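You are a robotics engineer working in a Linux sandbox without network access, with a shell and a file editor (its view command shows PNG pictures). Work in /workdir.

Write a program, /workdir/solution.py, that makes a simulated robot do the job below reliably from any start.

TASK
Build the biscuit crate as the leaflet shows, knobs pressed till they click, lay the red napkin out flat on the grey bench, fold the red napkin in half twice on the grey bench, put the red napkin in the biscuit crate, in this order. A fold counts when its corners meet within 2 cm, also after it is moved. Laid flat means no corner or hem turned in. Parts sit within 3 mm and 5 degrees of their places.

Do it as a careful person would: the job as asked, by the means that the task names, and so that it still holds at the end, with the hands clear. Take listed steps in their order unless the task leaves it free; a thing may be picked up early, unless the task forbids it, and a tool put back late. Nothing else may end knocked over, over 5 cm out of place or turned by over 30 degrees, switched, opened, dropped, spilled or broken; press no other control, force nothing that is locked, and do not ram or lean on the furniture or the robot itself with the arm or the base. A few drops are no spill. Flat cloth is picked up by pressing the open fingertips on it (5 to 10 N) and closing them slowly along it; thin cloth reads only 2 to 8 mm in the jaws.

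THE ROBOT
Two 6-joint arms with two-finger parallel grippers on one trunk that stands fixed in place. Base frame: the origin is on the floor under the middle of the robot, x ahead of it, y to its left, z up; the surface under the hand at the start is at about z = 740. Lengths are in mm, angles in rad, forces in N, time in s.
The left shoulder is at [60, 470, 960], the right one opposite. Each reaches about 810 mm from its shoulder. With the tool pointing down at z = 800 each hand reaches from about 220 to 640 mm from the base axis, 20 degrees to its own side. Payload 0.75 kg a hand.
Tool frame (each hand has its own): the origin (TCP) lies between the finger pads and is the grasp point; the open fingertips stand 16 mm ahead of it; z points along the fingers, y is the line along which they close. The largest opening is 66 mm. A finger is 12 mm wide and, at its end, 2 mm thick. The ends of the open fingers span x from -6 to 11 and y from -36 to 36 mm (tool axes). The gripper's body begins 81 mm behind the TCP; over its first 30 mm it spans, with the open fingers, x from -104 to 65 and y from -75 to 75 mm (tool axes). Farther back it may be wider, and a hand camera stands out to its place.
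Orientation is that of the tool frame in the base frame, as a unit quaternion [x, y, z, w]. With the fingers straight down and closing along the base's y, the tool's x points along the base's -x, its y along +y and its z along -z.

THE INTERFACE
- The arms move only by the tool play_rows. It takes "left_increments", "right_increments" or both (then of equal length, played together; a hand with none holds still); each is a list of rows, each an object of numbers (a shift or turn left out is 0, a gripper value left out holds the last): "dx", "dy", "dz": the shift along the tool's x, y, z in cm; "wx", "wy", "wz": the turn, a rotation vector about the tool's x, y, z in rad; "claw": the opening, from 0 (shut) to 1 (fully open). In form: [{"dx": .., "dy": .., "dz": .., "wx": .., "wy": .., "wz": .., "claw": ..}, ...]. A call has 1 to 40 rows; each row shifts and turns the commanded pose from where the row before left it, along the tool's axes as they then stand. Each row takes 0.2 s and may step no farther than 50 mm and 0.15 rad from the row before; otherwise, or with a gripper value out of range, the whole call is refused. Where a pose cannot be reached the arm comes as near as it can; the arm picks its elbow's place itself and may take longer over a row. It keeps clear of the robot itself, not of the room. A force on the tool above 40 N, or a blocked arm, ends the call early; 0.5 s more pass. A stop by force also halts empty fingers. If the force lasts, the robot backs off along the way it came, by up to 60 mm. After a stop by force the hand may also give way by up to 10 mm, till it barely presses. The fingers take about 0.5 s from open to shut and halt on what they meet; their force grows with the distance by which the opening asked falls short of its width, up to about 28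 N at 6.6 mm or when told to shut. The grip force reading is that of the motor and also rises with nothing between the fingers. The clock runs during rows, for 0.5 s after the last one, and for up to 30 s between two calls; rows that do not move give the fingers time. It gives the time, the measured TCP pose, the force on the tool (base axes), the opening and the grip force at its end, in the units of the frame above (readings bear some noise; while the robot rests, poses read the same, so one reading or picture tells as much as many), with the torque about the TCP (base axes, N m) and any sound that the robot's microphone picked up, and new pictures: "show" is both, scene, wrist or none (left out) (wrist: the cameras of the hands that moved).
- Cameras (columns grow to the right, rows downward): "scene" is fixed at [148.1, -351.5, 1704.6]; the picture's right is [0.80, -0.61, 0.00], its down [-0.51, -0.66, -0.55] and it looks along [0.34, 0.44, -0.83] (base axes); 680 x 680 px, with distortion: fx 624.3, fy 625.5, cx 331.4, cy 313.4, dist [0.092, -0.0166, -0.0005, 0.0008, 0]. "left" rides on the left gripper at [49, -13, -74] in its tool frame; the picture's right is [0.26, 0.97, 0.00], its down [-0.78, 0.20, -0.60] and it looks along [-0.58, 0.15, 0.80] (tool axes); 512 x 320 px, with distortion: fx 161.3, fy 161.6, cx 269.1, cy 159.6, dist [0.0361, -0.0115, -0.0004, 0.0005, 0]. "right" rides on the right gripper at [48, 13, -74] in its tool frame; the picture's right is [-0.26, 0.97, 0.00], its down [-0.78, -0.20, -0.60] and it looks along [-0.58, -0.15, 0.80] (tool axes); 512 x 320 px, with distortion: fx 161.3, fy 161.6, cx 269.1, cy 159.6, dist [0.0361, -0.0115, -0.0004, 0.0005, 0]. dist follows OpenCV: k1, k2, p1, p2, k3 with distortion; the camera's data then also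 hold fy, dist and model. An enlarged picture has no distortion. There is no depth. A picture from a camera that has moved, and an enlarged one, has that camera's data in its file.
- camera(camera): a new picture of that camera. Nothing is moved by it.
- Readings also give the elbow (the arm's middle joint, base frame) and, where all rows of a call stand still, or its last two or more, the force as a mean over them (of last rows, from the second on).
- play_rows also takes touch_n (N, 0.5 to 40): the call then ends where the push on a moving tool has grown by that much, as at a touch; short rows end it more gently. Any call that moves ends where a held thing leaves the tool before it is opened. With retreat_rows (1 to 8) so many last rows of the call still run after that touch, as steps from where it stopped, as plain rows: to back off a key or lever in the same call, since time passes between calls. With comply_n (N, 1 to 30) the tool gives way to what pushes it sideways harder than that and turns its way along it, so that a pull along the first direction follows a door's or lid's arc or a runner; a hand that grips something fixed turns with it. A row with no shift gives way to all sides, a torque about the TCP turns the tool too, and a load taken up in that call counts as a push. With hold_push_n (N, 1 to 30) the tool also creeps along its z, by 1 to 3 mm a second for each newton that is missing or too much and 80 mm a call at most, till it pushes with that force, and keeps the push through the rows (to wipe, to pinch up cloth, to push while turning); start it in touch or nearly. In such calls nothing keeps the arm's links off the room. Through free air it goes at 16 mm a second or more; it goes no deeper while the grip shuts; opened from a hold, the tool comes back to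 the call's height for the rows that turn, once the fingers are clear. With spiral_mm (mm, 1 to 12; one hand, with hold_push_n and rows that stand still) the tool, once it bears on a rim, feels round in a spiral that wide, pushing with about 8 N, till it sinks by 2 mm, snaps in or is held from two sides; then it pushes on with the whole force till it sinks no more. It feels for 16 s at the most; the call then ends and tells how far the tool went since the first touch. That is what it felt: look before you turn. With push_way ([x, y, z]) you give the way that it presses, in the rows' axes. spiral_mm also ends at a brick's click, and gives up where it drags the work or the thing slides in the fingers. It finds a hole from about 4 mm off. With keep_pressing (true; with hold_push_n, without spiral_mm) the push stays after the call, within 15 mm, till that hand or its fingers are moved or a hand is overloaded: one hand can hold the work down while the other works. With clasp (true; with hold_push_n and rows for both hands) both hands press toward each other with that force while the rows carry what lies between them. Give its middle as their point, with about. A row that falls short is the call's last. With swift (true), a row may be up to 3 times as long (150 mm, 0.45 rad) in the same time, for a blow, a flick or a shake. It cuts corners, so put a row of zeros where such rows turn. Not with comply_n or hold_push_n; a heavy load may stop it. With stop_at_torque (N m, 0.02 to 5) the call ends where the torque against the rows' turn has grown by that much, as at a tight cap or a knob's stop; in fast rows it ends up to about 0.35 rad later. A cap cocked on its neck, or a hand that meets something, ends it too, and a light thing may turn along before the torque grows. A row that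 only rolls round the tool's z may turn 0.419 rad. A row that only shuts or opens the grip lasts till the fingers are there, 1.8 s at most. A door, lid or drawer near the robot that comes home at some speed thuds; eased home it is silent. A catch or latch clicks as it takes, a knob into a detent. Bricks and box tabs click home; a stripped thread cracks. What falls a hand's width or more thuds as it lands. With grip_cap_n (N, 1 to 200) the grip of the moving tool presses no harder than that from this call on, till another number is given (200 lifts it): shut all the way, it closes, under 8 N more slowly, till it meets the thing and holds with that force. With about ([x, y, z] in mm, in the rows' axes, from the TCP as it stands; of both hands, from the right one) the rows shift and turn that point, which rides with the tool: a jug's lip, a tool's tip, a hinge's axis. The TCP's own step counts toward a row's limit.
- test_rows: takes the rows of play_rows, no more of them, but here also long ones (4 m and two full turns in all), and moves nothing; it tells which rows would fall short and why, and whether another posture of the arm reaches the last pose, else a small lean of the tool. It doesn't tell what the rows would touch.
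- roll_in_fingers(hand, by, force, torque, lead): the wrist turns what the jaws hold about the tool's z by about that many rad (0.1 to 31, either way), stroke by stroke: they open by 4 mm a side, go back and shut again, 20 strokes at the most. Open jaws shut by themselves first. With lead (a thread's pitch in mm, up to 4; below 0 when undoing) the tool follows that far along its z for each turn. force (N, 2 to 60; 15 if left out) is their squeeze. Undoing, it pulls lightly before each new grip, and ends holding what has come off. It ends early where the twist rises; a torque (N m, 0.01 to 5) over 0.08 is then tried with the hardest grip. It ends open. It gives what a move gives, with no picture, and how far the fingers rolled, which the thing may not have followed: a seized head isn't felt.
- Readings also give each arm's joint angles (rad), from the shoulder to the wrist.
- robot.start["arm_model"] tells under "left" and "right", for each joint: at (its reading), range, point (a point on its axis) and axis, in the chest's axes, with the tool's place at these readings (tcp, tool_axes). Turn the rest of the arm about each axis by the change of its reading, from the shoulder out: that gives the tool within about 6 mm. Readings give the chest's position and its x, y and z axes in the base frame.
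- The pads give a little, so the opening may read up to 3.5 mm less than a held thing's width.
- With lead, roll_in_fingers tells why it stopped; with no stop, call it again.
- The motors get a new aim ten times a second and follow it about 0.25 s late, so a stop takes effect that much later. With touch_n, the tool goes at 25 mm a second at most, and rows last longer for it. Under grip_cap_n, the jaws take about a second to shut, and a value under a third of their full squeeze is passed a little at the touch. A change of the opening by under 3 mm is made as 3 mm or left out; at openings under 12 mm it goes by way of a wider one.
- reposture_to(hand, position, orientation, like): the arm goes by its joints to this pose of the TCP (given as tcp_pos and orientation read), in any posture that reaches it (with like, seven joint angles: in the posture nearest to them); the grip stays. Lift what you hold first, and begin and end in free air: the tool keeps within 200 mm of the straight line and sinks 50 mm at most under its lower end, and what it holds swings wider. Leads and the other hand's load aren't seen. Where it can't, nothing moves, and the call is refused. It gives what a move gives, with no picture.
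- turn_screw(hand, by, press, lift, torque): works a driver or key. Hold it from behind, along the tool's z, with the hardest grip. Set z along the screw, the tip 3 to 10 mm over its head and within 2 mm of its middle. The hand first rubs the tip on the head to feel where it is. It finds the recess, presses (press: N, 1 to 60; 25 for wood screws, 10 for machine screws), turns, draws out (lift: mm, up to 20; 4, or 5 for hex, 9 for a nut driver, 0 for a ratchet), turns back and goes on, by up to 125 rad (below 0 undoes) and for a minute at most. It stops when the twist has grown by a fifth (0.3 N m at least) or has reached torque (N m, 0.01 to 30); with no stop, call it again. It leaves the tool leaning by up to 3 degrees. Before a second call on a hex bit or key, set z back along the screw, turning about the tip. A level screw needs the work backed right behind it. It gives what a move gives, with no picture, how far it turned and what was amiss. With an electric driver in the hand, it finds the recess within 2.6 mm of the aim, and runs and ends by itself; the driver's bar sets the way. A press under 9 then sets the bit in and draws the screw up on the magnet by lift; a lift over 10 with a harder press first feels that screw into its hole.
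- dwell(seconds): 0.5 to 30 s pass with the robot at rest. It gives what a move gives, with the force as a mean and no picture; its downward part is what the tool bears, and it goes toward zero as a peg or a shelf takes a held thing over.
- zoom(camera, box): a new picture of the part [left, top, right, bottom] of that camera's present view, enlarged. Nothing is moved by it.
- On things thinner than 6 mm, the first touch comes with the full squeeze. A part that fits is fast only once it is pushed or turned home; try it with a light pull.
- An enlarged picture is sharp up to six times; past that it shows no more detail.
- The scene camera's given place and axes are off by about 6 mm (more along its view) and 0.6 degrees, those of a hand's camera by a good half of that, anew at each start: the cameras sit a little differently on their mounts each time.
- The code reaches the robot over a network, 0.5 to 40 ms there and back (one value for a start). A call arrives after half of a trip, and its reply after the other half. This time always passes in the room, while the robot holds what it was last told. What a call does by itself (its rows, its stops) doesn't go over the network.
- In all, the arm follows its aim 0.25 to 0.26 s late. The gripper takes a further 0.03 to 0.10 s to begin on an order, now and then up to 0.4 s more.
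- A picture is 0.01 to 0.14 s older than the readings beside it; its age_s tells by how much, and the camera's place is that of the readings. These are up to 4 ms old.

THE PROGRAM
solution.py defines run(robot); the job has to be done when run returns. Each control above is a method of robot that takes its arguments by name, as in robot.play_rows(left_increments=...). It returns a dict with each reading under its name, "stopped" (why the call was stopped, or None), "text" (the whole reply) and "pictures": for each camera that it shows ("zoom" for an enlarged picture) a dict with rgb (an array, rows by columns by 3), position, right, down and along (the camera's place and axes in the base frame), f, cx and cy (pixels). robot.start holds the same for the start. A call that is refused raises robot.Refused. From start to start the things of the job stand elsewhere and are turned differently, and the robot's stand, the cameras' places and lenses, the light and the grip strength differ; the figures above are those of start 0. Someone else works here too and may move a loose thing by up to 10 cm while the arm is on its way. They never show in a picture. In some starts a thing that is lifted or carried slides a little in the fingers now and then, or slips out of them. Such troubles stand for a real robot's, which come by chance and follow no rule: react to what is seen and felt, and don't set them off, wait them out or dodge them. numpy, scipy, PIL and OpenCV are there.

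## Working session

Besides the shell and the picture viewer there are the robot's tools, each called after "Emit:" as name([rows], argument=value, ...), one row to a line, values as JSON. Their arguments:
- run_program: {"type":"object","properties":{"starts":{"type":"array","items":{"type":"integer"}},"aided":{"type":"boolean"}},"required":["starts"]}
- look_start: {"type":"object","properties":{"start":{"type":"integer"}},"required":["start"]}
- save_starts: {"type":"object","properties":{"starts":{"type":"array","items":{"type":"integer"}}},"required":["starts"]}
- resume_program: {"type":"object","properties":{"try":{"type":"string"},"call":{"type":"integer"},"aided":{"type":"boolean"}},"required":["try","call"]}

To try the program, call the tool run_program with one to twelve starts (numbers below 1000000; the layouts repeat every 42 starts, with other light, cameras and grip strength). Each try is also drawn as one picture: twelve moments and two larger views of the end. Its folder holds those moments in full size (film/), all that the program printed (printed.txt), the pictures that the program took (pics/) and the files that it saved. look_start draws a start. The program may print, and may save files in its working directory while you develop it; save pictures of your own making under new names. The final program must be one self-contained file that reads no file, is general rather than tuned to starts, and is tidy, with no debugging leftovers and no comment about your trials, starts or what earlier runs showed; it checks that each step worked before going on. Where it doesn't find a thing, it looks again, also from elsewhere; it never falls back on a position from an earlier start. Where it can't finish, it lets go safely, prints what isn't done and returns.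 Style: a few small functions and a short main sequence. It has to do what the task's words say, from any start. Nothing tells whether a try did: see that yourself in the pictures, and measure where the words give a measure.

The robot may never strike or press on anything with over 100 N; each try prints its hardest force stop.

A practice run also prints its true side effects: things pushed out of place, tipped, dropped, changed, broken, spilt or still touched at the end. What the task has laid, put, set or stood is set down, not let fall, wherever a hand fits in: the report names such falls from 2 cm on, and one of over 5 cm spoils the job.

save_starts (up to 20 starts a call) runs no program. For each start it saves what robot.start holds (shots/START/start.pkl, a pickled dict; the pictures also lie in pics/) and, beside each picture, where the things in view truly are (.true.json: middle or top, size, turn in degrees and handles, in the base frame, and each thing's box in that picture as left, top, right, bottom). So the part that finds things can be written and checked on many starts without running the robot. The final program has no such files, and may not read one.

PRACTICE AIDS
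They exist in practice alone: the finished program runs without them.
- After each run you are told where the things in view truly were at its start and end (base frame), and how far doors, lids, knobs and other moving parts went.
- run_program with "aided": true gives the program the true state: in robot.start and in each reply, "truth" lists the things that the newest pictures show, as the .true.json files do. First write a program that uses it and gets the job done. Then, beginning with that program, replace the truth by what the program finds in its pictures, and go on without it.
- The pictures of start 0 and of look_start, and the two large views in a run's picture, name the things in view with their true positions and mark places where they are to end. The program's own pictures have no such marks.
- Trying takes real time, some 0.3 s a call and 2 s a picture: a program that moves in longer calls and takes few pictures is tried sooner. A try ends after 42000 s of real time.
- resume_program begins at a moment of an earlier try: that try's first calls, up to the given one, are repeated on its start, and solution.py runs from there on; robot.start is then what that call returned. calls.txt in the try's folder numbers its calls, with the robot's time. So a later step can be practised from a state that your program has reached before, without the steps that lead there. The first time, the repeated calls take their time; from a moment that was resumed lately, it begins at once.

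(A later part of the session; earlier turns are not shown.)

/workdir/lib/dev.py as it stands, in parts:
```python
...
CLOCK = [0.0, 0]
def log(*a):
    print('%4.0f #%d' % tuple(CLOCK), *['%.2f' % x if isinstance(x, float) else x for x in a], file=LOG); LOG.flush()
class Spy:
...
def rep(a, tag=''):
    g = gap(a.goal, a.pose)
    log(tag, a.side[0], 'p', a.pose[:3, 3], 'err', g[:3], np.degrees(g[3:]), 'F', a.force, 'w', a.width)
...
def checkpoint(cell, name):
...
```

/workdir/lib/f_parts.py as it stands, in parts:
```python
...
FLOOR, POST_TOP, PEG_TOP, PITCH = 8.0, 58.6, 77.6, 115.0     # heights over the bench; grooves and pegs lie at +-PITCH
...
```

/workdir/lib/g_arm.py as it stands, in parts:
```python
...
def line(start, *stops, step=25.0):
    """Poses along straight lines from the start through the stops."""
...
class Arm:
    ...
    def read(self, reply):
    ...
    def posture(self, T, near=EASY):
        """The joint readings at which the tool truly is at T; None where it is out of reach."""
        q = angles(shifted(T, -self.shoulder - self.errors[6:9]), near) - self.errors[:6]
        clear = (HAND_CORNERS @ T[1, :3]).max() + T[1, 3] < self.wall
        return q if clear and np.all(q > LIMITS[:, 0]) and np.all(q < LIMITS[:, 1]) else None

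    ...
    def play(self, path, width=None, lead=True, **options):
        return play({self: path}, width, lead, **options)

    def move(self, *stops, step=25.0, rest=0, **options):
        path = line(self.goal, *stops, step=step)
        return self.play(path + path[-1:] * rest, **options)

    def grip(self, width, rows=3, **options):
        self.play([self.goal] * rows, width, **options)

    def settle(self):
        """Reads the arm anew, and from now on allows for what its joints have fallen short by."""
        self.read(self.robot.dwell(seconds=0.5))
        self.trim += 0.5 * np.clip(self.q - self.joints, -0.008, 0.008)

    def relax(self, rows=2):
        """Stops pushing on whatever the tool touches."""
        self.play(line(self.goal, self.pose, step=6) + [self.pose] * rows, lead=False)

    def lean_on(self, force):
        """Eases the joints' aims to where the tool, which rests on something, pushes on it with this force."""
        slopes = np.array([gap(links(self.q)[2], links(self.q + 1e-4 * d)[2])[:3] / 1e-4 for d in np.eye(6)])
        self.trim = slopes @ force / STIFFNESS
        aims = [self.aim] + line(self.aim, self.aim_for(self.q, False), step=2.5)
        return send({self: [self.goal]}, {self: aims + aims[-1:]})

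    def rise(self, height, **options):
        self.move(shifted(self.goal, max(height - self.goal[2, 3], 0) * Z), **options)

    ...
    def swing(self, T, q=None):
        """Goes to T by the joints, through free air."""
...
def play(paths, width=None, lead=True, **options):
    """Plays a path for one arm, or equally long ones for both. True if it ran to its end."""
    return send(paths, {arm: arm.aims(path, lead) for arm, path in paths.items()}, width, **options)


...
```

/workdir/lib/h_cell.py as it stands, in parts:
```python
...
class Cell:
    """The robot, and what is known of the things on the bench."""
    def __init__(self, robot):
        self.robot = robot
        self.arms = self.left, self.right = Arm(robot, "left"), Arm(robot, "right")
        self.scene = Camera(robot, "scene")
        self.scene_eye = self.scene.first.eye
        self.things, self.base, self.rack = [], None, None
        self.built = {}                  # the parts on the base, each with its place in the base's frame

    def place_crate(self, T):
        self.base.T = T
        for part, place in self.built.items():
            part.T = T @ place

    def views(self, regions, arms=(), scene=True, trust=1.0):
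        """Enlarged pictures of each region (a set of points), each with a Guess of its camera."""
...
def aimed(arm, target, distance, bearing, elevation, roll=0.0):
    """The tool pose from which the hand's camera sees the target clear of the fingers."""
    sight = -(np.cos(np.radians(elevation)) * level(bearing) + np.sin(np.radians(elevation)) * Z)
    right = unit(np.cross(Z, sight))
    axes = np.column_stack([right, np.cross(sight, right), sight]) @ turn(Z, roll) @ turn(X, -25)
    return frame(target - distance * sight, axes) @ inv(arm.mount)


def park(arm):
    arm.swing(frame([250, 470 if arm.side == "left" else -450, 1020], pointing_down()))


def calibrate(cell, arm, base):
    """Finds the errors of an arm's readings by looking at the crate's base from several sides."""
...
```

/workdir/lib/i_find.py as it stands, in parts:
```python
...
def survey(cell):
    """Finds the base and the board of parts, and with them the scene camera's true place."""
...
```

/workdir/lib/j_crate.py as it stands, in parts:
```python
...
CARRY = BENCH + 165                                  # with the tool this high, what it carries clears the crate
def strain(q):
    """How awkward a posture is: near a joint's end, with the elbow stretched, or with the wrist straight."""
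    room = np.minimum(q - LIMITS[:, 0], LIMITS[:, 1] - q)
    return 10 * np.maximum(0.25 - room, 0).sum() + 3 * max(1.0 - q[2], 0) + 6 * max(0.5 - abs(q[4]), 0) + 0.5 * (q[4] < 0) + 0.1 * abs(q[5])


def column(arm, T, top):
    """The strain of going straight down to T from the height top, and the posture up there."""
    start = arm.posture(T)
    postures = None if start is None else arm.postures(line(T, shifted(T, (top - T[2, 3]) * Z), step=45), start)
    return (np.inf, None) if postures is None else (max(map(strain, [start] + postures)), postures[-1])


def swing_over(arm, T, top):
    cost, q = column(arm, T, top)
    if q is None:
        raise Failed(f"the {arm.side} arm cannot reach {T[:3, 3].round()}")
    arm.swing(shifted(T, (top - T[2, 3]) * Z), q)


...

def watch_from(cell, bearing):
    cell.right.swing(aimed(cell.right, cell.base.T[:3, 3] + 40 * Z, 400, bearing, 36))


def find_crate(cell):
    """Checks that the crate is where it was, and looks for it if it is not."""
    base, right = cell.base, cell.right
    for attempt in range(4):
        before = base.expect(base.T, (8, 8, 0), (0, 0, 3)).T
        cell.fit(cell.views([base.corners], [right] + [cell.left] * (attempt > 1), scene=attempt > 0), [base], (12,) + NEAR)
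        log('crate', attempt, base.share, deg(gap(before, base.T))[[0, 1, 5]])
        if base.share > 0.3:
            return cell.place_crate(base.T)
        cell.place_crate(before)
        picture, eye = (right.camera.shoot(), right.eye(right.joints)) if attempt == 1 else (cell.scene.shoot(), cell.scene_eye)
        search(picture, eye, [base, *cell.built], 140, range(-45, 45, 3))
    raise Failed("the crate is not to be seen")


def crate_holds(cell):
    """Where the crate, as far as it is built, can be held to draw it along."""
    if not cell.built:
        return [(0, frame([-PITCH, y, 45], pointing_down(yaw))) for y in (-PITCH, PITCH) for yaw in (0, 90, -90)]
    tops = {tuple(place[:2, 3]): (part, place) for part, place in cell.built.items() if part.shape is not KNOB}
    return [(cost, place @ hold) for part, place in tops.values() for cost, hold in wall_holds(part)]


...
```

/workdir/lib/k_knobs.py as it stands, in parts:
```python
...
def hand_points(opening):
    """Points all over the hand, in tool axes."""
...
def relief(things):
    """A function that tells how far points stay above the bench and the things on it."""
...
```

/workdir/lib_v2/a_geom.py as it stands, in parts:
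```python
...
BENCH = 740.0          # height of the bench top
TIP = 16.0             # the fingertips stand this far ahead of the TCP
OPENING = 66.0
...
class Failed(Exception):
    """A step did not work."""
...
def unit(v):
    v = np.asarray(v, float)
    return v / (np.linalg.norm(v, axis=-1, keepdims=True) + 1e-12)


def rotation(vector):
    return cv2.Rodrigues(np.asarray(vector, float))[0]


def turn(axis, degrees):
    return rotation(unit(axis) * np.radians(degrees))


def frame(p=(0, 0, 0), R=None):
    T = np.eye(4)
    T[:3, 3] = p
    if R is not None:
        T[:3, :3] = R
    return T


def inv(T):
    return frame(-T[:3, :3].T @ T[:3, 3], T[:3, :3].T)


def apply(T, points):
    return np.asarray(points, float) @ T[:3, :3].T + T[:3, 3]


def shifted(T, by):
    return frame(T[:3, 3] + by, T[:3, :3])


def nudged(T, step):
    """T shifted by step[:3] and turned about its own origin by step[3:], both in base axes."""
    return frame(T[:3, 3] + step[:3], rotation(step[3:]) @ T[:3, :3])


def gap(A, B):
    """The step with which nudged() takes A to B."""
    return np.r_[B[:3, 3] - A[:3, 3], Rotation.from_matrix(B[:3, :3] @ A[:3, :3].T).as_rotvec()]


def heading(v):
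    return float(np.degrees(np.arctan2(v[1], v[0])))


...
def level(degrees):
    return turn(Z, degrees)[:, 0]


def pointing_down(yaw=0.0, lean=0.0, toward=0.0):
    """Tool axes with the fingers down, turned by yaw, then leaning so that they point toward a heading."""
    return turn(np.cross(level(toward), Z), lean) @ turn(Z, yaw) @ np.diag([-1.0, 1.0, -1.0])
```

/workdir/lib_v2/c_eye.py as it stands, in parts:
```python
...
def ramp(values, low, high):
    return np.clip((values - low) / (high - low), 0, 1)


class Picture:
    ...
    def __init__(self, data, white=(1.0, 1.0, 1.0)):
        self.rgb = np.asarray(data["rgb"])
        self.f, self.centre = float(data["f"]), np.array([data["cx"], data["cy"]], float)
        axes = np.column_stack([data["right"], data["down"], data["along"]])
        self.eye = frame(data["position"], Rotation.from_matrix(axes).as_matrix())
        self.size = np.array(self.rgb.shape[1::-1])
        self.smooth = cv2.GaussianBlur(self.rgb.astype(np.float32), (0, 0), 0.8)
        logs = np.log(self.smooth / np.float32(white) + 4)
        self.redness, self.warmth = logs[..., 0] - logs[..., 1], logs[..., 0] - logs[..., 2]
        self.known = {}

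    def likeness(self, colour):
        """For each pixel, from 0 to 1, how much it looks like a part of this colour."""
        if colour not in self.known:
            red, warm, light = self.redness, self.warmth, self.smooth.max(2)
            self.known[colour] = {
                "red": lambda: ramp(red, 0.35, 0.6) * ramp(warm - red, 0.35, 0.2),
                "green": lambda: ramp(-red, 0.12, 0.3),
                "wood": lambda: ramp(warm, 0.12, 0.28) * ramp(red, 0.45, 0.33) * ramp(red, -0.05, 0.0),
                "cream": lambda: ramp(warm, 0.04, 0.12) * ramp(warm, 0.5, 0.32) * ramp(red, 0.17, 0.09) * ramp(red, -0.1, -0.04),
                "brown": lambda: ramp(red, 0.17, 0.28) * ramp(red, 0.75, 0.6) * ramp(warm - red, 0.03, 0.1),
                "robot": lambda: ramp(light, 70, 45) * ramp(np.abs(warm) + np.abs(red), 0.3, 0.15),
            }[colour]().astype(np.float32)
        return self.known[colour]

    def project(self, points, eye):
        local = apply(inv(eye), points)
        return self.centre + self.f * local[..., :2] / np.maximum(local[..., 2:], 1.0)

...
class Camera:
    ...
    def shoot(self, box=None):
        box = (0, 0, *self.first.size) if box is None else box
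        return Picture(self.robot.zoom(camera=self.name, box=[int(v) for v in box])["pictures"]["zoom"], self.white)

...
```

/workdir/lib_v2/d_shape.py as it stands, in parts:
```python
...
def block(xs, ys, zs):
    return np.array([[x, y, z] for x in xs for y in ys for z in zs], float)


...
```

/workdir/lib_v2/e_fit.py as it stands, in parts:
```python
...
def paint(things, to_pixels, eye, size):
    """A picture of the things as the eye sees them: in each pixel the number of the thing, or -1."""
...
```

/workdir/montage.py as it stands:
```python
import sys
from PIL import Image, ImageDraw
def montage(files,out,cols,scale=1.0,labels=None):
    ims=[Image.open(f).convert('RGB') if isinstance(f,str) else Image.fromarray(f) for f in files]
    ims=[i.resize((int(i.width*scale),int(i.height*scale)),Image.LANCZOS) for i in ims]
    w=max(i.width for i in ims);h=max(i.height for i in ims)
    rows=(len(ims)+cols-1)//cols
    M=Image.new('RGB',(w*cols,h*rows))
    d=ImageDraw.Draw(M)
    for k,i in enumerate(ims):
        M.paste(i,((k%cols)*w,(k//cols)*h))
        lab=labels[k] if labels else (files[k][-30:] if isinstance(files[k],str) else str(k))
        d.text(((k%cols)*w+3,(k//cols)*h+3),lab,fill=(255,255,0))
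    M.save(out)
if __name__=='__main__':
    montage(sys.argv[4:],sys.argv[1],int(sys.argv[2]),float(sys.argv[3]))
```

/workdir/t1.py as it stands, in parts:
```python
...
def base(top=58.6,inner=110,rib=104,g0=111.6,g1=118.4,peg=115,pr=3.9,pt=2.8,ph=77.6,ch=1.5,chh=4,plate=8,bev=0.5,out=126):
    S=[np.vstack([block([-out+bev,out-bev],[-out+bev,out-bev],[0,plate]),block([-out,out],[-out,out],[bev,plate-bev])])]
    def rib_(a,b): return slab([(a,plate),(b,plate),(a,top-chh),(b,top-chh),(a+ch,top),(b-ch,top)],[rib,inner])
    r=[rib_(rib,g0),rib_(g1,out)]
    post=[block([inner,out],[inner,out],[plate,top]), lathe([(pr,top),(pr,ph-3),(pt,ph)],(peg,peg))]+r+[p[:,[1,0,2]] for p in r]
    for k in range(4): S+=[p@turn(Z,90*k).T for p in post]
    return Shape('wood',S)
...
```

View /workdir/tmp/m.jpg

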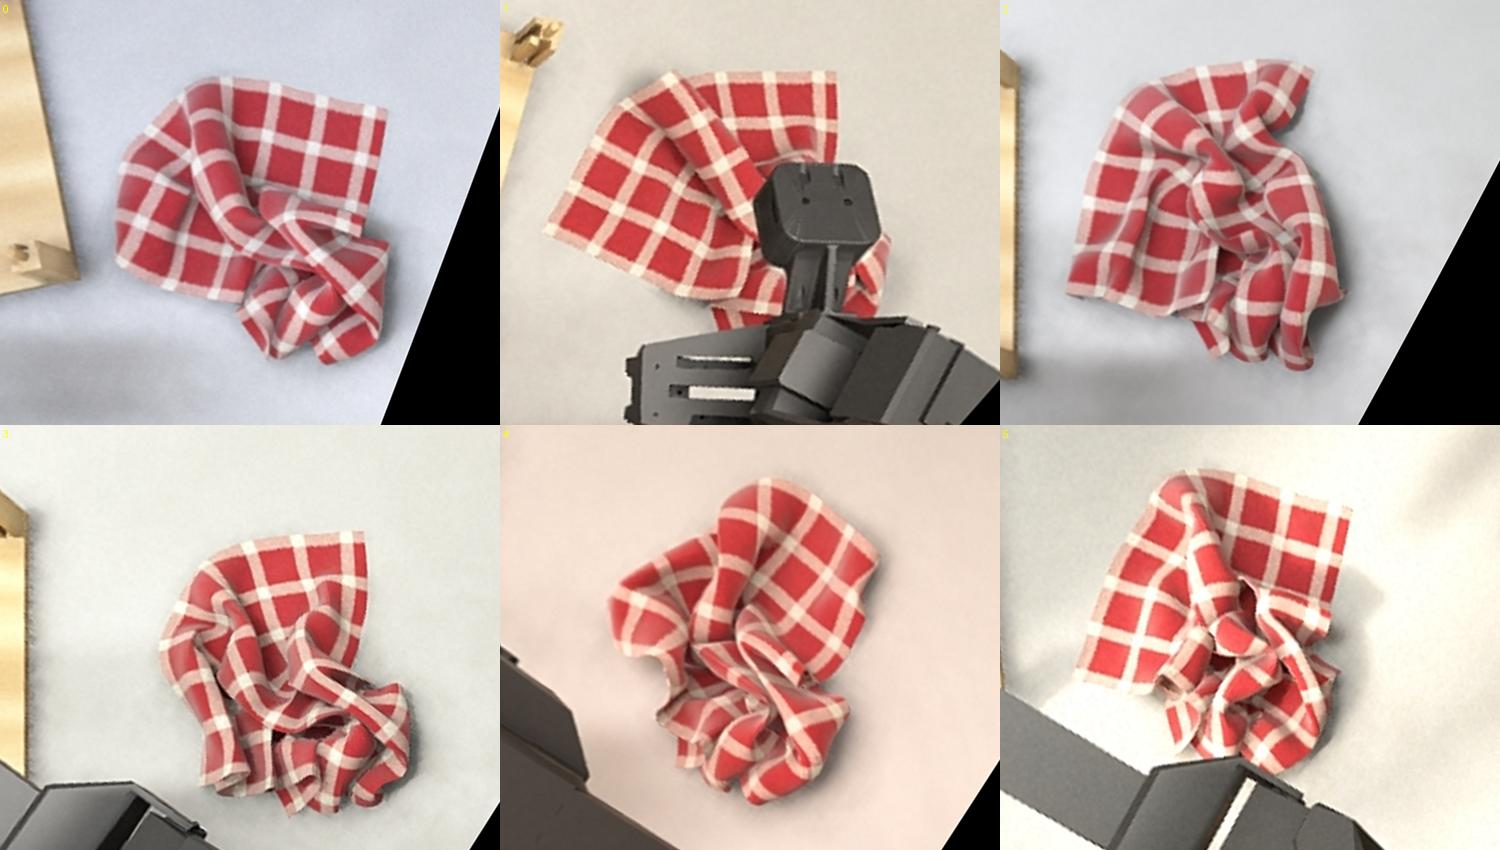

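```bash
cd /workdir && cp -r lib lib_v3 && python3 - <<'EOF'
s=open('lib/c_eye.py').read()
s=s.replace('''                "green": lambda''','''                "pink": lambda: ramp(red, 0.06, 0.14) * ramp(warm - red, 0.3, 0.2),
                "green": lambda''')
open('lib/c_eye.py','w').write(s)
s=open('lib/h_cell.py').read()
s=s.replace('''        self.things, self.base, self.rack = [], None, None
''','''        self.things, self.base, self.rack = [], None, None
        self.watcher = self.right        # the arm whose camera is on the crate
''')
open('lib/h_cell.py','w').write(s)
s=open('lib/j_crate.py').read()
s=s.replace('''def watch_from(cell, bearing):
    cell.right.swing(aimed(cell.right, cell.base.T[:3, 3] + 40 * Z, 400, bearing, 36))
''','''def watch_from(cell, bearing):
    """Turns a hand's camera on the crate: the left one from the left, else the right one."""
    cell.watcher = cell.left if bearing > 0 else cell.right
    poses = [aimed(cell.watcher, cell.base.T[:3, 3] + 40 * Z, distance, bearing, elevation) for distance, elevation in ((400, 36), (450, 55), (560, 40))]
    cell.watcher.swing(next((T for T in poses if cell.watcher.posture(T) is not None), poses[0]))
''')
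s=s.replace('''    base, right = cell.base, cell.right
''','''    base, arm = cell.base, cell.watcher
''').replace("[right] + [cell.left] * (attempt > 1)","cell.arms if attempt > 1 else [arm]").replace("(right.camera.shoot(), right.eye(right.joints))","(arm.camera.shoot(), arm.eye(arm.joints))")
s=s.replace("return [(0, frame([-PITCH, y, 45], pointing_down(yaw))) for y in (-PITCH, PITCH) for yaw in (0, 90, -90)]","return [(0, frame([-PITCH, y, 45], pointing_down(yaw))) for y in (-PITCH, PITCH) for yaw in (0, 90, -90)]")
open('lib/j_crate.py','w').write(s)
EOF
cat > lib/l_cloth.py <<'EOF'


# ---------------------------------------------------------------- seeing the napkin

SIDE = 300.0                             # of the napkin
DOT = 1.5                                # mm to a pixel of the map
MAP = np.stack(np.meshgrid(np.arange(180, 800, DOT), np.arange(-620, 420, DOT), [BENCH + 1]), -1)[:, :, 0]


def disc(radius):
    return cv2.getStructuringElement(cv2.MORPH_ELLIPSE, (2 * int(radius / DOT) + 1,) * 2)


def from_above(cell, picture, eye):
    """What a picture shows of the bench, as maps: where the napkin is, where it is red, and where the view is free."""
    at = (picture.project(MAP, eye) - 0.5).astype(np.float32)
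    flat = lambda image: cv2.remap(np.float32(image), at, None, cv2.INTER_LINEAR)
    hidden = (paint(cell.things, lambda p: picture.project(p, eye), eye, tuple(picture.size)) >= 0) | (picture.likeness("robot") > 0.5)
    free = flat(~ndimage.binary_dilation(ndimage.binary_opening(hidden, iterations=2), iterations=3)) > 0.99
    red = flat(picture.likeness("red")) * free
    cloth = (flat(picture.likeness("pink")) > 0.5) & free & (cv2.dilate(np.uint8(red > 0.5), disc(14)) > 0)
    return cv2.morphologyEx(np.uint8(cloth), cv2.MORPH_CLOSE, disc(9)), red, free


class Look:
    """The napkin as seen from above. sign is 1 on it, -1 off it and 0 where no camera sees the bench."""

    def __init__(self, cell, views):
        cloth, red, free = (np.sum(maps, axis=0, dtype=np.float32) for maps in zip(*[from_above(cell, p, eye.T) for p, eye in views]))
        self.red, self.sign = red / np.maximum(free, 1), np.clip((2 * cloth - free) / np.maximum(free, 1), -1, 1)
        labels, count = ndimage.label((self.sign >= 0) & (cloth > 0))
        self.mask = labels == 1 + np.argmax(np.bincount(labels.ravel(), minlength=2)[1:])
        self.points = MAP[self.mask]
        self.area = len(self.points) * DOT ** 2
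        self.views = views

    def corners(self, near=None, reach=30, radius=40):
        """The right-angled corners of the outline, the best first: how well each fits (up to 1), and its pose, x pointing into the napkin."""
        points = self.points if near is None else np.array([near])
        low, high = (np.clip((f(points, axis=0)[:2] + s * (reach + radius) - MAP[0, 0, :2]) / DOT, 0, None).astype(int) for f, s in ((np.min, -1), (np.max, 1)))
        window, r = np.s_[low[1]:high[1], low[0]:high[0]], int(radius / DOT)
        ys, xs = np.mgrid[-r:r + 1, -r:r + 1] * DOT
        scores = []
        for angle in range(0, 360, 5):
            depth = np.minimum(*(xs * d[0] + ys * d[1] for d in (level(angle - 45), level(angle + 45))))
            inside, outside = ((np.hypot(xs, ys) < radius) & (s * depth > 0) & (s * depth < 12) for s in (1, -1))
            weights = np.float32(inside / inside.sum() - outside / outside.sum()) / 2
            scores.append(cv2.filter2D(self.sign[window], -1, weights, borderType=cv2.BORDER_CONSTANT))
        best, angles_ = np.max(scores, axis=0), 5 * np.argmax(scores, axis=0)
        peaks = (best > 0.6) & (best == ndimage.maximum_filter(best, int(40 / DOT)))
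        found = [(float(s), frame(p, turn(Z, a))) for s, p, a in zip(best[peaks], MAP[window][peaks], angles_[peaks])]
        return sorted(found, key=lambda corner: -corner[0])


def eye_on(arm, target, distance=480):
    """Turns a hand's camera on a place from above."""
    bearing = heading(arm.shoulder - target)
    poses = [aimed(arm, target, distance, bearing + turned, elevation) for elevation in (70, 60, 50, 40) for turned in (0, 20, -20)]
    arm.swing(next((T for T in poses if arm.posture(T) is not None and strain(arm.posture(T)) < 2), poses[-1]))
    arm.grip(OPENING, 1)


def look_at(cell, arms, target, half=230):
    look = Look(cell, cell.views([target + block([-half, half], [-half, half], [0])], arms, scene=False))
    draw_look(look)
    return look


# ---------------------------------------------------------------- handling the napkin

def tips_at(point, R):
    """The tool pose with these axes that has the fingertips' lowest edge at a point."""
    return frame(point, R) @ frame([np.clip(25 * R[2, 0], -5.25, 5.25) - 3.75, 0, -TIP - 1])


def pinch_ways(cell, arm, spot, opening):
    """The ways to set the open fingertips on a spot, closing along its y: cost and tool pose."""
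    hand, room_over = hand_points(opening), relief(cell.things)
    hand = hand[hand[:, 2] < -5]
    for flip, lean in itertools.product((0, 180), range(-40, 41, 5)):
        pose = tips_at(spot[:3, 3], spot[:3, :3] @ turn(Y, lean) @ pointing_down(flip))
        if room_over(apply(pose, hand)) > 8:
            yield (lean / 20) ** 2 + column(arm, pose, BENCH + 110)[0], pose


def hover(cell, arm, spot, opening):
    cost, pose = min(pinch_ways(cell, arm, spot, opening), key=lambda way: way[0], default=(np.inf, None))
    log('hover', arm.side, cost, spot[:3, 3], None if pose is None else (pose[:3, 2], pose[:3, 0]))
    if not np.isfinite(cost):
        raise Failed(f"the napkin is out of the {arm.side} arm's reach")
    swing_over(arm, pose, BENCH + 110)
    return pose


def pinch(arm, pose, opening, force=6, rows=10):
    """Presses the open fingertips on the cloth and closes them slowly along it."""
    arm.move(shifted(pose, 14 * Z), width=opening, step=12, rest=1)
    arm.settle()
    arm.move(shifted(pose, -5 * Z), step=3, rest=2)
    rep(arm, ' touch')
    arm.move(shifted(arm.goal, (arm.pose[2, 3] - arm.goal[2, 3]) * Z), lead=False)
    arm.lean_on(-force * Z)
    rep(arm, ' press')
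    arm.play([arm.goal] * (rows + 2), np.r_[np.linspace(opening, 0, rows), 0, 0], lead=False)
    rep(arm, ' shut')
    arm.lean_on(0 * Z)
    arm.move(shifted(arm.goal, 15 * Z), step=5, rest=1)
    rep(arm, ' up')
    return arm.width > 0.5


def spin_of(T):
    """How far the tool is turned about the upright, its lean aside."""
    axis = np.cross(T[:3, 2], -Z)
    upright = rotation(unit(axis) * np.arccos(np.clip(-T[2, 2], -1, 1))) @ T[:3, :3]
    return heading(-upright[:, 0])


def easy_pose(arm, point, yaw):
    """A tool pose with the fingertips at a point, leaning no more than the arm needs to."""
    def cost(T):
        q = arm.posture(T, arm.q)
        return np.inf if q is None else strain(q) + 2 * (1 + T[2, 2])
    poses = [frame(point, pointing_down(yaw, lean, heading(point - arm.shoulder))) @ frame([-3.75, 0, -TIP]) for lean in range(0, 91, 5)]
    return min(poses, key=cost)


def carry(routes, step=20.0, yaws=None, rest=1, **options):
    """Takes the fingertips of one or both hands through their points, in step with each other."""
    paths = {arm: [arm.goal] for arm in routes}
    yaws = {arm: spin_of(arm.goal) for arm in routes} | (yaws or {})
    for points in zip(*routes.values()):
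        steps = {arm: gap(paths[arm][-1], easy_pose(arm, np.array(p, float), yaws[arm])) for arm, p in zip(routes, points)}
        count = 1 + int(max(max(np.linalg.norm(d[:3]) / step, np.linalg.norm(d[3:]) / 0.09) for d in steps.values()))
        for arm, d in steps.items():
            start = paths[arm][-1]
            paths[arm] += [nudged(start, d * (i + 1) / count) for i in range(count)]
    return play({arm: path[1:] + path[-1:] * rest for arm, path in paths.items()}, **options)


def tip_of(arm):
    return apply(arm.goal, [3.75, 0, TIP])


def let_go(*arms):
    play({arm: [arm.goal] * 4 for arm in arms}, 40)
    carry({arm: [tip_of(arm) + 70 * Z] for arm in arms}, step=12, rest=0)
EOF
cat >> lib/dev.py <<'EOF'
def draw_look(look, name='look', corners=None):
    ims = []
    for pic, eye in look.views:
        at = (pic.project(MAP, eye.T) - 0.5).astype(np.float32)
        ims.append(cv2.remap(pic.rgb, at, None, cv2.INTER_LINEAR))
    m = np.uint8(np.dstack([look.sign * 100 + 128] * 3)); m[look.mask, 0] = 255
    ims.append(m)
    px = lambda p: tuple(int(v) for v in (p[:2] - MAP[0, 0, :2]) / DOT)
    if look.area > 0:
        for s, T in (look.corners() if corners is None else corners):
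            for im in ims:
                for a in (-45, 45): cv2.line(im, px(T[:3, 3]), px(apply(T, 30 * level(a))), (0, 0, 255) if s > 0.85 else (0, 200, 0), 1)
        c = px(look.points.mean(0)); h = 170
        x0, y0 = np.clip(c[0] - h, 0, MAP.shape[1] - 2 * h), np.clip(c[1] - h, 0, MAP.shape[0] - 2 * h)
        ims = [im[y0:y0 + 2 * h, x0:x0 + 2 * h] for im in ims]
    ims = [np.ascontiguousarray(im.transpose(1, 0, 2)[::-1, ::-1]) for im in ims]
    cv2.imwrite('v%04d_%s.jpg' % (CLOCK[1], name), np.hstack(ims)[..., ::-1])
    pickle.dump([dict(rgb=p.rgb, f=p.f, centre=p.centre, eye=e.T, white=p.white) for p, e in look.views], open('v%04d_%s.pkl' % (CLOCK[1], name), 'wb'))
def nap(robot, tag='', box=None):
    r = robot.camera(camera='scene')
    cv2.imwrite('v%04d_s_%s.jpg' % (CLOCK[1], tag), np.asarray(r['pictures']['scene']['rgb'])[..., ::-1])
    for t in r.get('truth', []):
        if 'napkin' in t['name']:
            log('   NAP', tag, np.array(t['own_corners']).astype(int).tolist(), t['lies_open'], t['top_z']); return t
EOF
sed -i 's/        self.rgb = np.asarray(data\["rgb"\])/        self.rgb, self.white = np.asarray(data["rgb"]), white/' lib/c_eye.py
cat > exp/n1.py <<'EOF'


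def grab_heap(cell, look):
    R = cell.right
    depth = ndimage.distance_transform_edt(look.mask)
    p = MAP[np.unravel_index(np.argmax(depth), depth.shape)]
    pose = hover(cell, R, frame(p + 3 * Z, turn(Z, heading(p - R.shoulder))), 60)
    return pinch(R, pose, 60, 3)


def run(robot):
    robot = Spy(robot)
    cell = Cell(robot); L, R = cell.arms
    park(R); park(L)
    parts = survey(cell)
    calibrate(cell, L, cell.base); park(L); calibrate(cell, R, cell.base)
    nap(robot, 'start')
    target = np.array([440, -230, BENCH])
    eye_on(R, target)
    look = look_at(cell, [R], target)
    log(look.area, [(round(s, 2), T[:2, 3]) for s, T in look.corners()])
    grab_heap(cell, look)
    carry({R: [tip_of(R) + 250 * Z, [640, -370, 1050], [660, -380, 790]]}); nap(robot, 'aside')
    let_go(R); carry({R: [[450, -380, 950]]}); nap(robot, 'aside')
    # dev: draw the bare base to the right
    hold = frame([-PITCH, -PITCH, 45], pointing_down(45))
    hold = frame([0, -PITCH, 45], pointing_down(0)) @ frame(PITCH * X)
    swing_over(R, cell.base.T @ hold, CARRY)
    R.move(shifted(cell.base.T @ hold, 60 * Z), width=46, rest=1); R.move(cell.base.T @ hold, step=8, rest=1); R.grip(0, 4); rep(R)
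    goal = frame([390, -385, BENCH])
    mid = frame([390, cell.base.T[1, 3] - 60, BENCH])
    R.play([T @ hold for T in line(R.goal @ inv(hold), mid, goal, step=10)]); R.relax(); R.grip(46); R.rise(CARRY)
    cell.place_crate(goal)
    watch_from(cell, -140); find_crate(cell); nap(robot, 'swapped')
    target = np.array([640, -370, BENCH])
    eye_on(R, target)
    look = look_at(cell, [R], target)
    checkpoint(cell, 'swapped')
    grab_heap(cell, look)
    carry({R: [[600, -330, 1130], [520, -100, 1150], [340, 150, 1150]]}); nap(robot, 'hang')
    carry({R: [[480, -150, 770]]}); nap(robot, 'kite')
    let_go(R)
    target = np.array([420, 0, BENCH])
    eye_on(R, target); eye_on(L, target)
    look = look_at(cell, [L, R], target)
    log(look.area, [(round(s, 2), T[:2, 3]) for s, T in look.corners()]); nap(robot, 'kite')
    checkpoint(cell, 'kite')
EOF
./mk.sh exp/n1.py
```

```text
(no output)
```

Emit:
run_program(starts=[3,0,17], aided=true)

```text
start 3: the program ran to its end; ended at 147 s after 143 calls; force stops 0; side effects: none; picture: runs/019_start3/film.png
truly, at the start (base frame, mm): crate base middle [493.0, 64.0, 779.0], turned -78.0 degrees; green fir side middle [475.0, 405.0, 773.0], turned 0.0 degrees; red star side middle [475.0, 370.0, 773.0], turned 0.0 degrees; cream arched side middle [475.0, 335.0, 784.0], turned 0.0 degrees; green fir side middle [475.0, 300.0, 773.0], turned 0.0 degrees; handle rail middle [475.0, 486.0, 781.0], turned 0.0 degrees; handle rail middle [475.0, 443.0, 781.0], turned 0.0 degrees; red corner knob middle [303.0, 489.0, 759.0], turned -78.0 degrees; red corner knob middle [277.0, 421.0, 752.0], turned 149.0 degrees; red corner knob middle [320.0, 347.0, 759.0], turned -102.0 degrees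; red corner knob middle [268.0, 248.0, 750.0], turned -119.0 degrees; red napkin middle [428.0, -245.0, 756.0], its own corners [[388.0, -284.0, 741.0], [329.0, -239.0, 754.0], [415.0, -145.0, 741.0], [532.0, -329.0, 741.0]], 35% lying open; grey bench top [645.0, 30.0, 740.0], turned 90.0 degrees; biscuit crate top [493.0, 64.0, 749.0], turned -78.0 degrees; crate parts board middle [450.0, 390.0, 750.0], turned -90.0 degrees
truly, at the end (base frame, mm): crate base middle [347.0, -315.0, 779.0], turned -60.0 degrees; green fir side middle [475.0, 405.0, 773.0], turned 0.0 degrees; red star side middle [475.0, 370.0, 773.0], turned 0.0 degrees; cream arched side middle [475.0, 335.0, 784.0], turned 0.0 degrees; green fir side middle [475.0, 300.0, 773.0], turned 0.0 degrees; handle rail middle [475.0, 486.0, 781.0], turned 0.0 degrees; handle rail middle [475.0, 443.0, 781.0], turned 0.0 degrees; red corner knob middle [303.0, 489.0, 759.0], turned -78.0 degrees; red corner knob middle [277.0, 421.0, 752.0], turned 149.0 degrees; red corner knob middle [320.0, 347.0, 759.0], turned -102.0 degrees; red corner knob middle [268.0, 248.0, 750.0], turned -119.0 degrees; red napkin middle [472.0, -140.0, 764.0], its own corners [[364.0, -141.0, 741.0], [501.0, -171.0, 741.0], [441.0, -87.0, 741.0], [516.0, -205.0, 741.0]], 16% lying open; grey bench top [645.0, 30.0, 740.0], turned 90.0 degrees; biscuit crate top [347.0, -315.0, 749.0], turned -60.0 degrees

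start 0: the program ran to its end; ended at 159 s after 143 calls; force stops 0; side effects: none; picture: runs/019_start0/film.png
truly, at the start (base frame, mm): crate base middle [485.0, 131.0, 779.0], turned -85.0 degrees; green fir side middle [483.0, 437.0, 773.0], turned 2.0 degrees; red star side middle [484.0, 402.0, 773.0], turned 2.0 degrees; cream arched side middle [485.0, 367.0, 784.0], turned 2.0 degrees; green fir side middle [486.0, 333.0, 773.0], turned 2.0 degrees; handle rail middle [481.0, 518.0, 781.0], turned 2.0 degrees; handle rail middle [482.0, 475.0, 781.0], turned 2.0 degrees; red corner knob middle [265.0, 328.0, 751.0], turned 56.0 degrees; red corner knob middle [301.0, 440.0, 759.0], turned 31.0 degrees; red corner knob middle [288.0, 263.0, 751.0], turned -155.0 degrees; red corner knob middle [348.0, 335.0, 759.0], turned -107.0 degrees; red napkin middle [483.0, -229.0, 757.0], its own corners [[441.0, -255.0, 740.0], [388.0, -229.0, 757.0], [434.0, -199.0, 771.0], [572.0, -304.0, 741.0]], 25% lying open; grey bench top [645.0, 30.0, 740.0], turned 90.0 degrees; biscuit crate top [485.0, 131.0, 749.0], turned -85.0 degrees; crate parts board middle [459.0, 422.0, 750.0], turned -88.0 degrees
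truly, at the end (base frame, mm): crate base middle [368.0, -342.0, 779.0], turned -72.0 degrees; green fir side middle [483.0, 437.0, 773.0], turned 2.0 degrees; red star side middle [484.0, 402.0, 773.0], turned 2.0 degrees; cream arched side middle [485.0, 367.0, 784.0], turned 2.0 degrees; green fir side middle [486.0, 333.0, 773.0], turned 2.0 degrees; handle rail middle [481.0, 518.0, 781.0], turned 2.0 degrees; handle rail middle [482.0, 475.0, 781.0], turned 2.0 degrees; red corner knob middle [265.0, 328.0, 751.0], turned 56.0 degrees; red corner knob middle [301.0, 440.0, 759.0], turned 31.0 degrees; red corner knob middle [288.0, 263.0, 751.0], turned -155.0 degrees; red corner knob middle [348.0, 335.0, 759.0], turned -107.0 degrees; red napkin middle [474.0, -140.0, 764.0], its own corners [[420.0, -153.0, 742.0], [365.0, -102.0, 747.0], [445.0, -130.0, 764.0], [456.0, -106.0, 741.0]], 20% lying open; grey bench top [645.0, 30.0, 740.0], turned 90.0 degrees; biscuit crate top [368.0, -342.0, 749.0], turned -72.0 degrees

start 17: the program crashed; ended at 107 s after 125 calls; force stops 0; side effects: none; picture: runs/019_start17/film.png
truly, at the start (base frame, mm): crate base middle [476.0, 106.0, 779.0], turned -83.0 degrees; green fir side middle [475.0, 405.0, 773.0], turned 0.0 degrees; red star side middle [475.0, 370.0, 773.0], turned 0.0 degrees; cream arched side middle [475.0, 335.0, 784.0], turned 0.0 degrees; green fir side middle [475.0, 300.0, 773.0], turned 0.0 degrees; handle rail middle [475.0, 486.0, 781.0], turned 0.0 degrees; handle rail middle [475.0, 443.0, 781.0], turned 0.0 degrees; red corner knob middle [310.0, 324.0, 759.0], turned -47.0 degrees; red corner knob middle [304.0, 263.0, 751.0], turned -62.0 degrees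; red corner knob middle [273.0, 356.0, 751.0], turned -155.0 degrees; red corner knob middle [270.0, 420.0, 751.0], turned 171.0 degrees; red napkin middle [434.0, -215.0, 756.0], its own corners [[388.0, -244.0, 741.0], [343.0, -169.0, 750.0], [408.0, -83.0, 741.0], [542.0, -309.0, 741.0]], 35% lying open; grey bench top [645.0, 30.0, 740.0], turned 90.0 degrees; crate parts board middle [450.0, 390.0, 750.0], turned -90.0 degrees
truly, at the end (base frame, mm): crate base middle [346.0, -258.0, 779.0], turned -62.0 degrees; green fir side middle [475.0, 405.0, 773.0], turned 0.0 degrees; red star side middle [475.0, 370.0, 773.0], turned 0.0 degrees; cream arched side middle [475.0, 335.0, 784.0], turned 0.0 degrees; green fir side middle [475.0, 300.0, 773.0], turned 0.0 degrees; handle rail middle [475.0, 486.0, 781.0], turned 0.0 degrees; handle rail middle [475.0, 443.0, 781.0], turned 0.0 degrees; red corner knob middle [310.0, 324.0, 759.0], turned -47.0 degrees; red corner knob middle [304.0, 263.0, 751.0], turned -62.0 degrees; red corner knob middle [273.0, 356.0, 751.0], turned -155.0 degrees; red corner knob middle [270.0, 420.0, 751.0], turned 171.0 degrees; red napkin middle [623.0, -399.0, 767.0], its own corners [[611.0, -428.0, 741.0], [591.0, -360.0, 743.0], [669.0, -340.0, 741.0], [680.0, -393.0, 741.0]], 20% lying open; grey bench top [645.0, 30.0, 740.0], turned 90.0 degrees; biscuit crate top [346.0, -258.0, 749.0], turned -62.0 degrees; crate parts board middle [450.0, 390.0, 750.0], turned -90.0 degrees
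Traceback (most recent call last):
  File "solution.py", line 1546, in run
    watch_from(cell, -140); find_crate(cell); nap(robot, 'swapped')
                            ~~~~~~~~~~^^^^^^
  File "solution.py", line 842, in find_crate
    raise Failed("the crate is not to be seen")
<run_path>.Failed: the crate is not to be seen
```

```bash
cd /workdir && cut -c1-200 runs/019_start3/log.txt | tail -42; ls runs/019_start3; python3 montage.py tmp/m.jpg 4 0.55 runs/019_start3/v*_s_*.jpg runs/019_start0/v*_s_{hang,kite}.jpg;  python3 montage.py tmp/m2.jpg 2 0.75 runs/019_start{3,0,17}/v*look.jpg
```

```text
   4 #5 survey 0.94 0.70 [0.9, 0.99, 0.99, 0.96, 0.95, 0.85, 0.82, 0.0] [-1.7 -0.7 -0.5 -0.  -0.2  0.1]
   8 #12 cal left 866 956 [-4.9 -8.4 -2.3] [-3.6  0.6  3.5]
  11 #19 cal left 677 920 [-0.9  1.3 -4.6] [ 0.3  0.5 -0.2]
  14 #26 cal left 1085 1237 [ 0.4 -0.4  1.2] [-0.4 -0.   0.1]
  17 #33 cal left 525 807 [-3.8  4.2 -1.3] [-0.4 -0.3  0.2]
  20 #40 cal left 976 1136 [-2.   1.2 -2.3] [ 0.3 -0.3 -0.1]
  24 #47 cal left 888 1065 [-3. -2.  0.] [ 0.3 -0.5  0.3]
  27 #54 cal left 737 850 [-0.9 -1.2 -0.5] [ 0.1 -0.1 -0. ]
  27 #54 errors [ 1.5  0.1  0.3 -2.7 -2.1 -1.3] [-9.5 -2.2  0.6 -3.2 -5.4  2.4]
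  33 #62 cal right 846 950 [-3.   7.3  1.2] [-1.7 -2.9 -0.3]
  35 #69 cal right 976 1148 [ 1.6 -0.7 -1. ] [-0.2 -0.1 -0. ]
  39 #76 cal right 964 1153 [-0.9 -0.4  0.6] [-0.2 -0.1 -0.2]
  42 #83 cal right 705 836 [0.1 0.1 0.4] [-0.2  0.1 -0. ]
  42 #83 errors [ 1.1  0.3 -0.3 -3.6 -0.6  1.6] [-3.3  2.8 -2.1 -2.5 -0.7 -3.3]
  42 #84    NAP start [[388, -284, 741], [329, -239, 754], [415, -145, 741], [532, -329, 741]] 0.35 805.00
  45 #87 38128.50 [(0.92, array([ 529.5, -330.5])), (0.87, array([ 325.5, -234.5])), (0.78, array([ 337.5, -330.5])), (0.76, array([ 321. , -285.5])), (0.74, array([ 564. , -174.5])), (0.69, array([ 4
  45 #87 hover right 0.00 [ 460.5 -230.   744. ] (array([ 0.,  0., -1.]), array([-0.9, -0.5,  0. ]))
  53 #91  touch r p [ 464.4 -228.7  756.9] err [ 0.7 -0.6  0.9] [-0.1 -0.2 -0. ] F [1.9 0.4 5.5] w 60.10
  54 #93  press r p [ 464.1 -228.6  756.4] err [ 0.4 -0.5 -0.5] [-0.  -0.3 -0. ] F [3.  2.  8.3] w 60.00
  59 #94  shut r p [ 463.3 -227.6  755.8] err [-0.4  0.5 -1.1] [-0.1 -0.2 -0.2] F [-0.4  0.7  9.6] w 10.80
  61 #96  up r p [ 461.8 -230.1  769.8] err [-1.9 -2.  -2.1] [-0.6  0.4 -0. ] F [ 3.4  0.3 -7. ] w 10.00
  70 #98    NAP aside [[568, -417, 741], [651, -421, 741], [648, -302, 741], [657, -440, 741]] 0.17 831.00
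  76 #102    NAP aside [[571, -418, 741], [649, -422, 741], [648, -302, 741], [652, -440, 741]] 0.19 799.00
  83 #106  r p [404.4 -71.7 783.3] err [-0.3  0.1 -1.7] [ 0.  -0.1 -0.1] F [-1.3 -1.5  5. ] w 21.80
  95 #108    STOP play_rows stopped in row 12 (right hand): the held thing left the tool; the commanded pose is now the measured one
 101 #113 crate 0 0.03 [-0.3 -0.2 -0.1]
 101 #116 crate 1 0.75 [-1.5  2.6 -0.2]
 101 #117    NAP swapped [[571, -418, 741], [649, -422, 741], [648, -302, 741], [652, -440, 741]] 0.19 799.00
 106 #120 CHECKPOINT swapped
 106 #120 hover right 0.25 [ 624.  -387.5  744. ] (array([ 0.2,  0. , -1. ]), array([-1. , -0.1, -0.2]))
 113 #124  touch r p [ 629.9 -387.9  759.6] err [ 0.9 -1.1  2.5] [ 0.1 -0.3 -0.2] F [-1.4 -0.4  6.8] w 59.80
 115 #126  press r p [ 628.9 -388.2  759. ] err [-0.1 -1.5 -0.7] [-0.  -0.1 -0.3] F [-1.3  0.5  6.8] w 59.80
 119 #127  shut r p [ 628.9 -387.7  759.3] err [-0.  -1.  -0.4] [-0.2 -0.1 -0.1] F [-8.4 -0.8  9.5] w 6.80
 122 #129  up r p [ 626.7 -388.2  773.8] err [-2.3 -1.4 -0.8] [ 0.   0.1 -0.2] F [16.6  3.1 -4.6] w 5.20
 133 #132    NAP hang [[256, 163, 1015], [401, 169, 1080], [375, 200, 1067], [334, 112, 1103]] 0.12 1192.00
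 138 #134    NAP kite [[363, -142, 741], [502, -172, 741], [442, -94, 741], [496, -199, 741]] 0.14 808.00
 146 #142 20358.00 [(0.67, array([456., -77.])), (0.65, array([556.5, -93.5])), (0.65, array([ 579., -140.])), (0.61, array([ 382.5, -111.5]))]
 146 #143    NAP kite [[364, -141, 741], [501, -171, 741], [441, -87, 741], [516, -205, 741]] 0.16 803.00
 146 #143 CHECKPOINT kite
calls.txt
film
film.png
kite.pkl
log.txt
pics
printed.txt
solution.py
swapped.pkl
v0005_survey.jpg
v0084_s_start.jpg
v0087_look.jpg
v0087_look.pkl
v0098_s_aside.jpg
v0102_s_aside.jpg
v0117_s_swapped.jpg
v0120_look.jpg
v0120_look.pkl
v0132_s_hang.jpg
v0134_s_kite.jpg
v0142_look.jpg
v0142_look.pkl
v0143_s_kite.jpg
```

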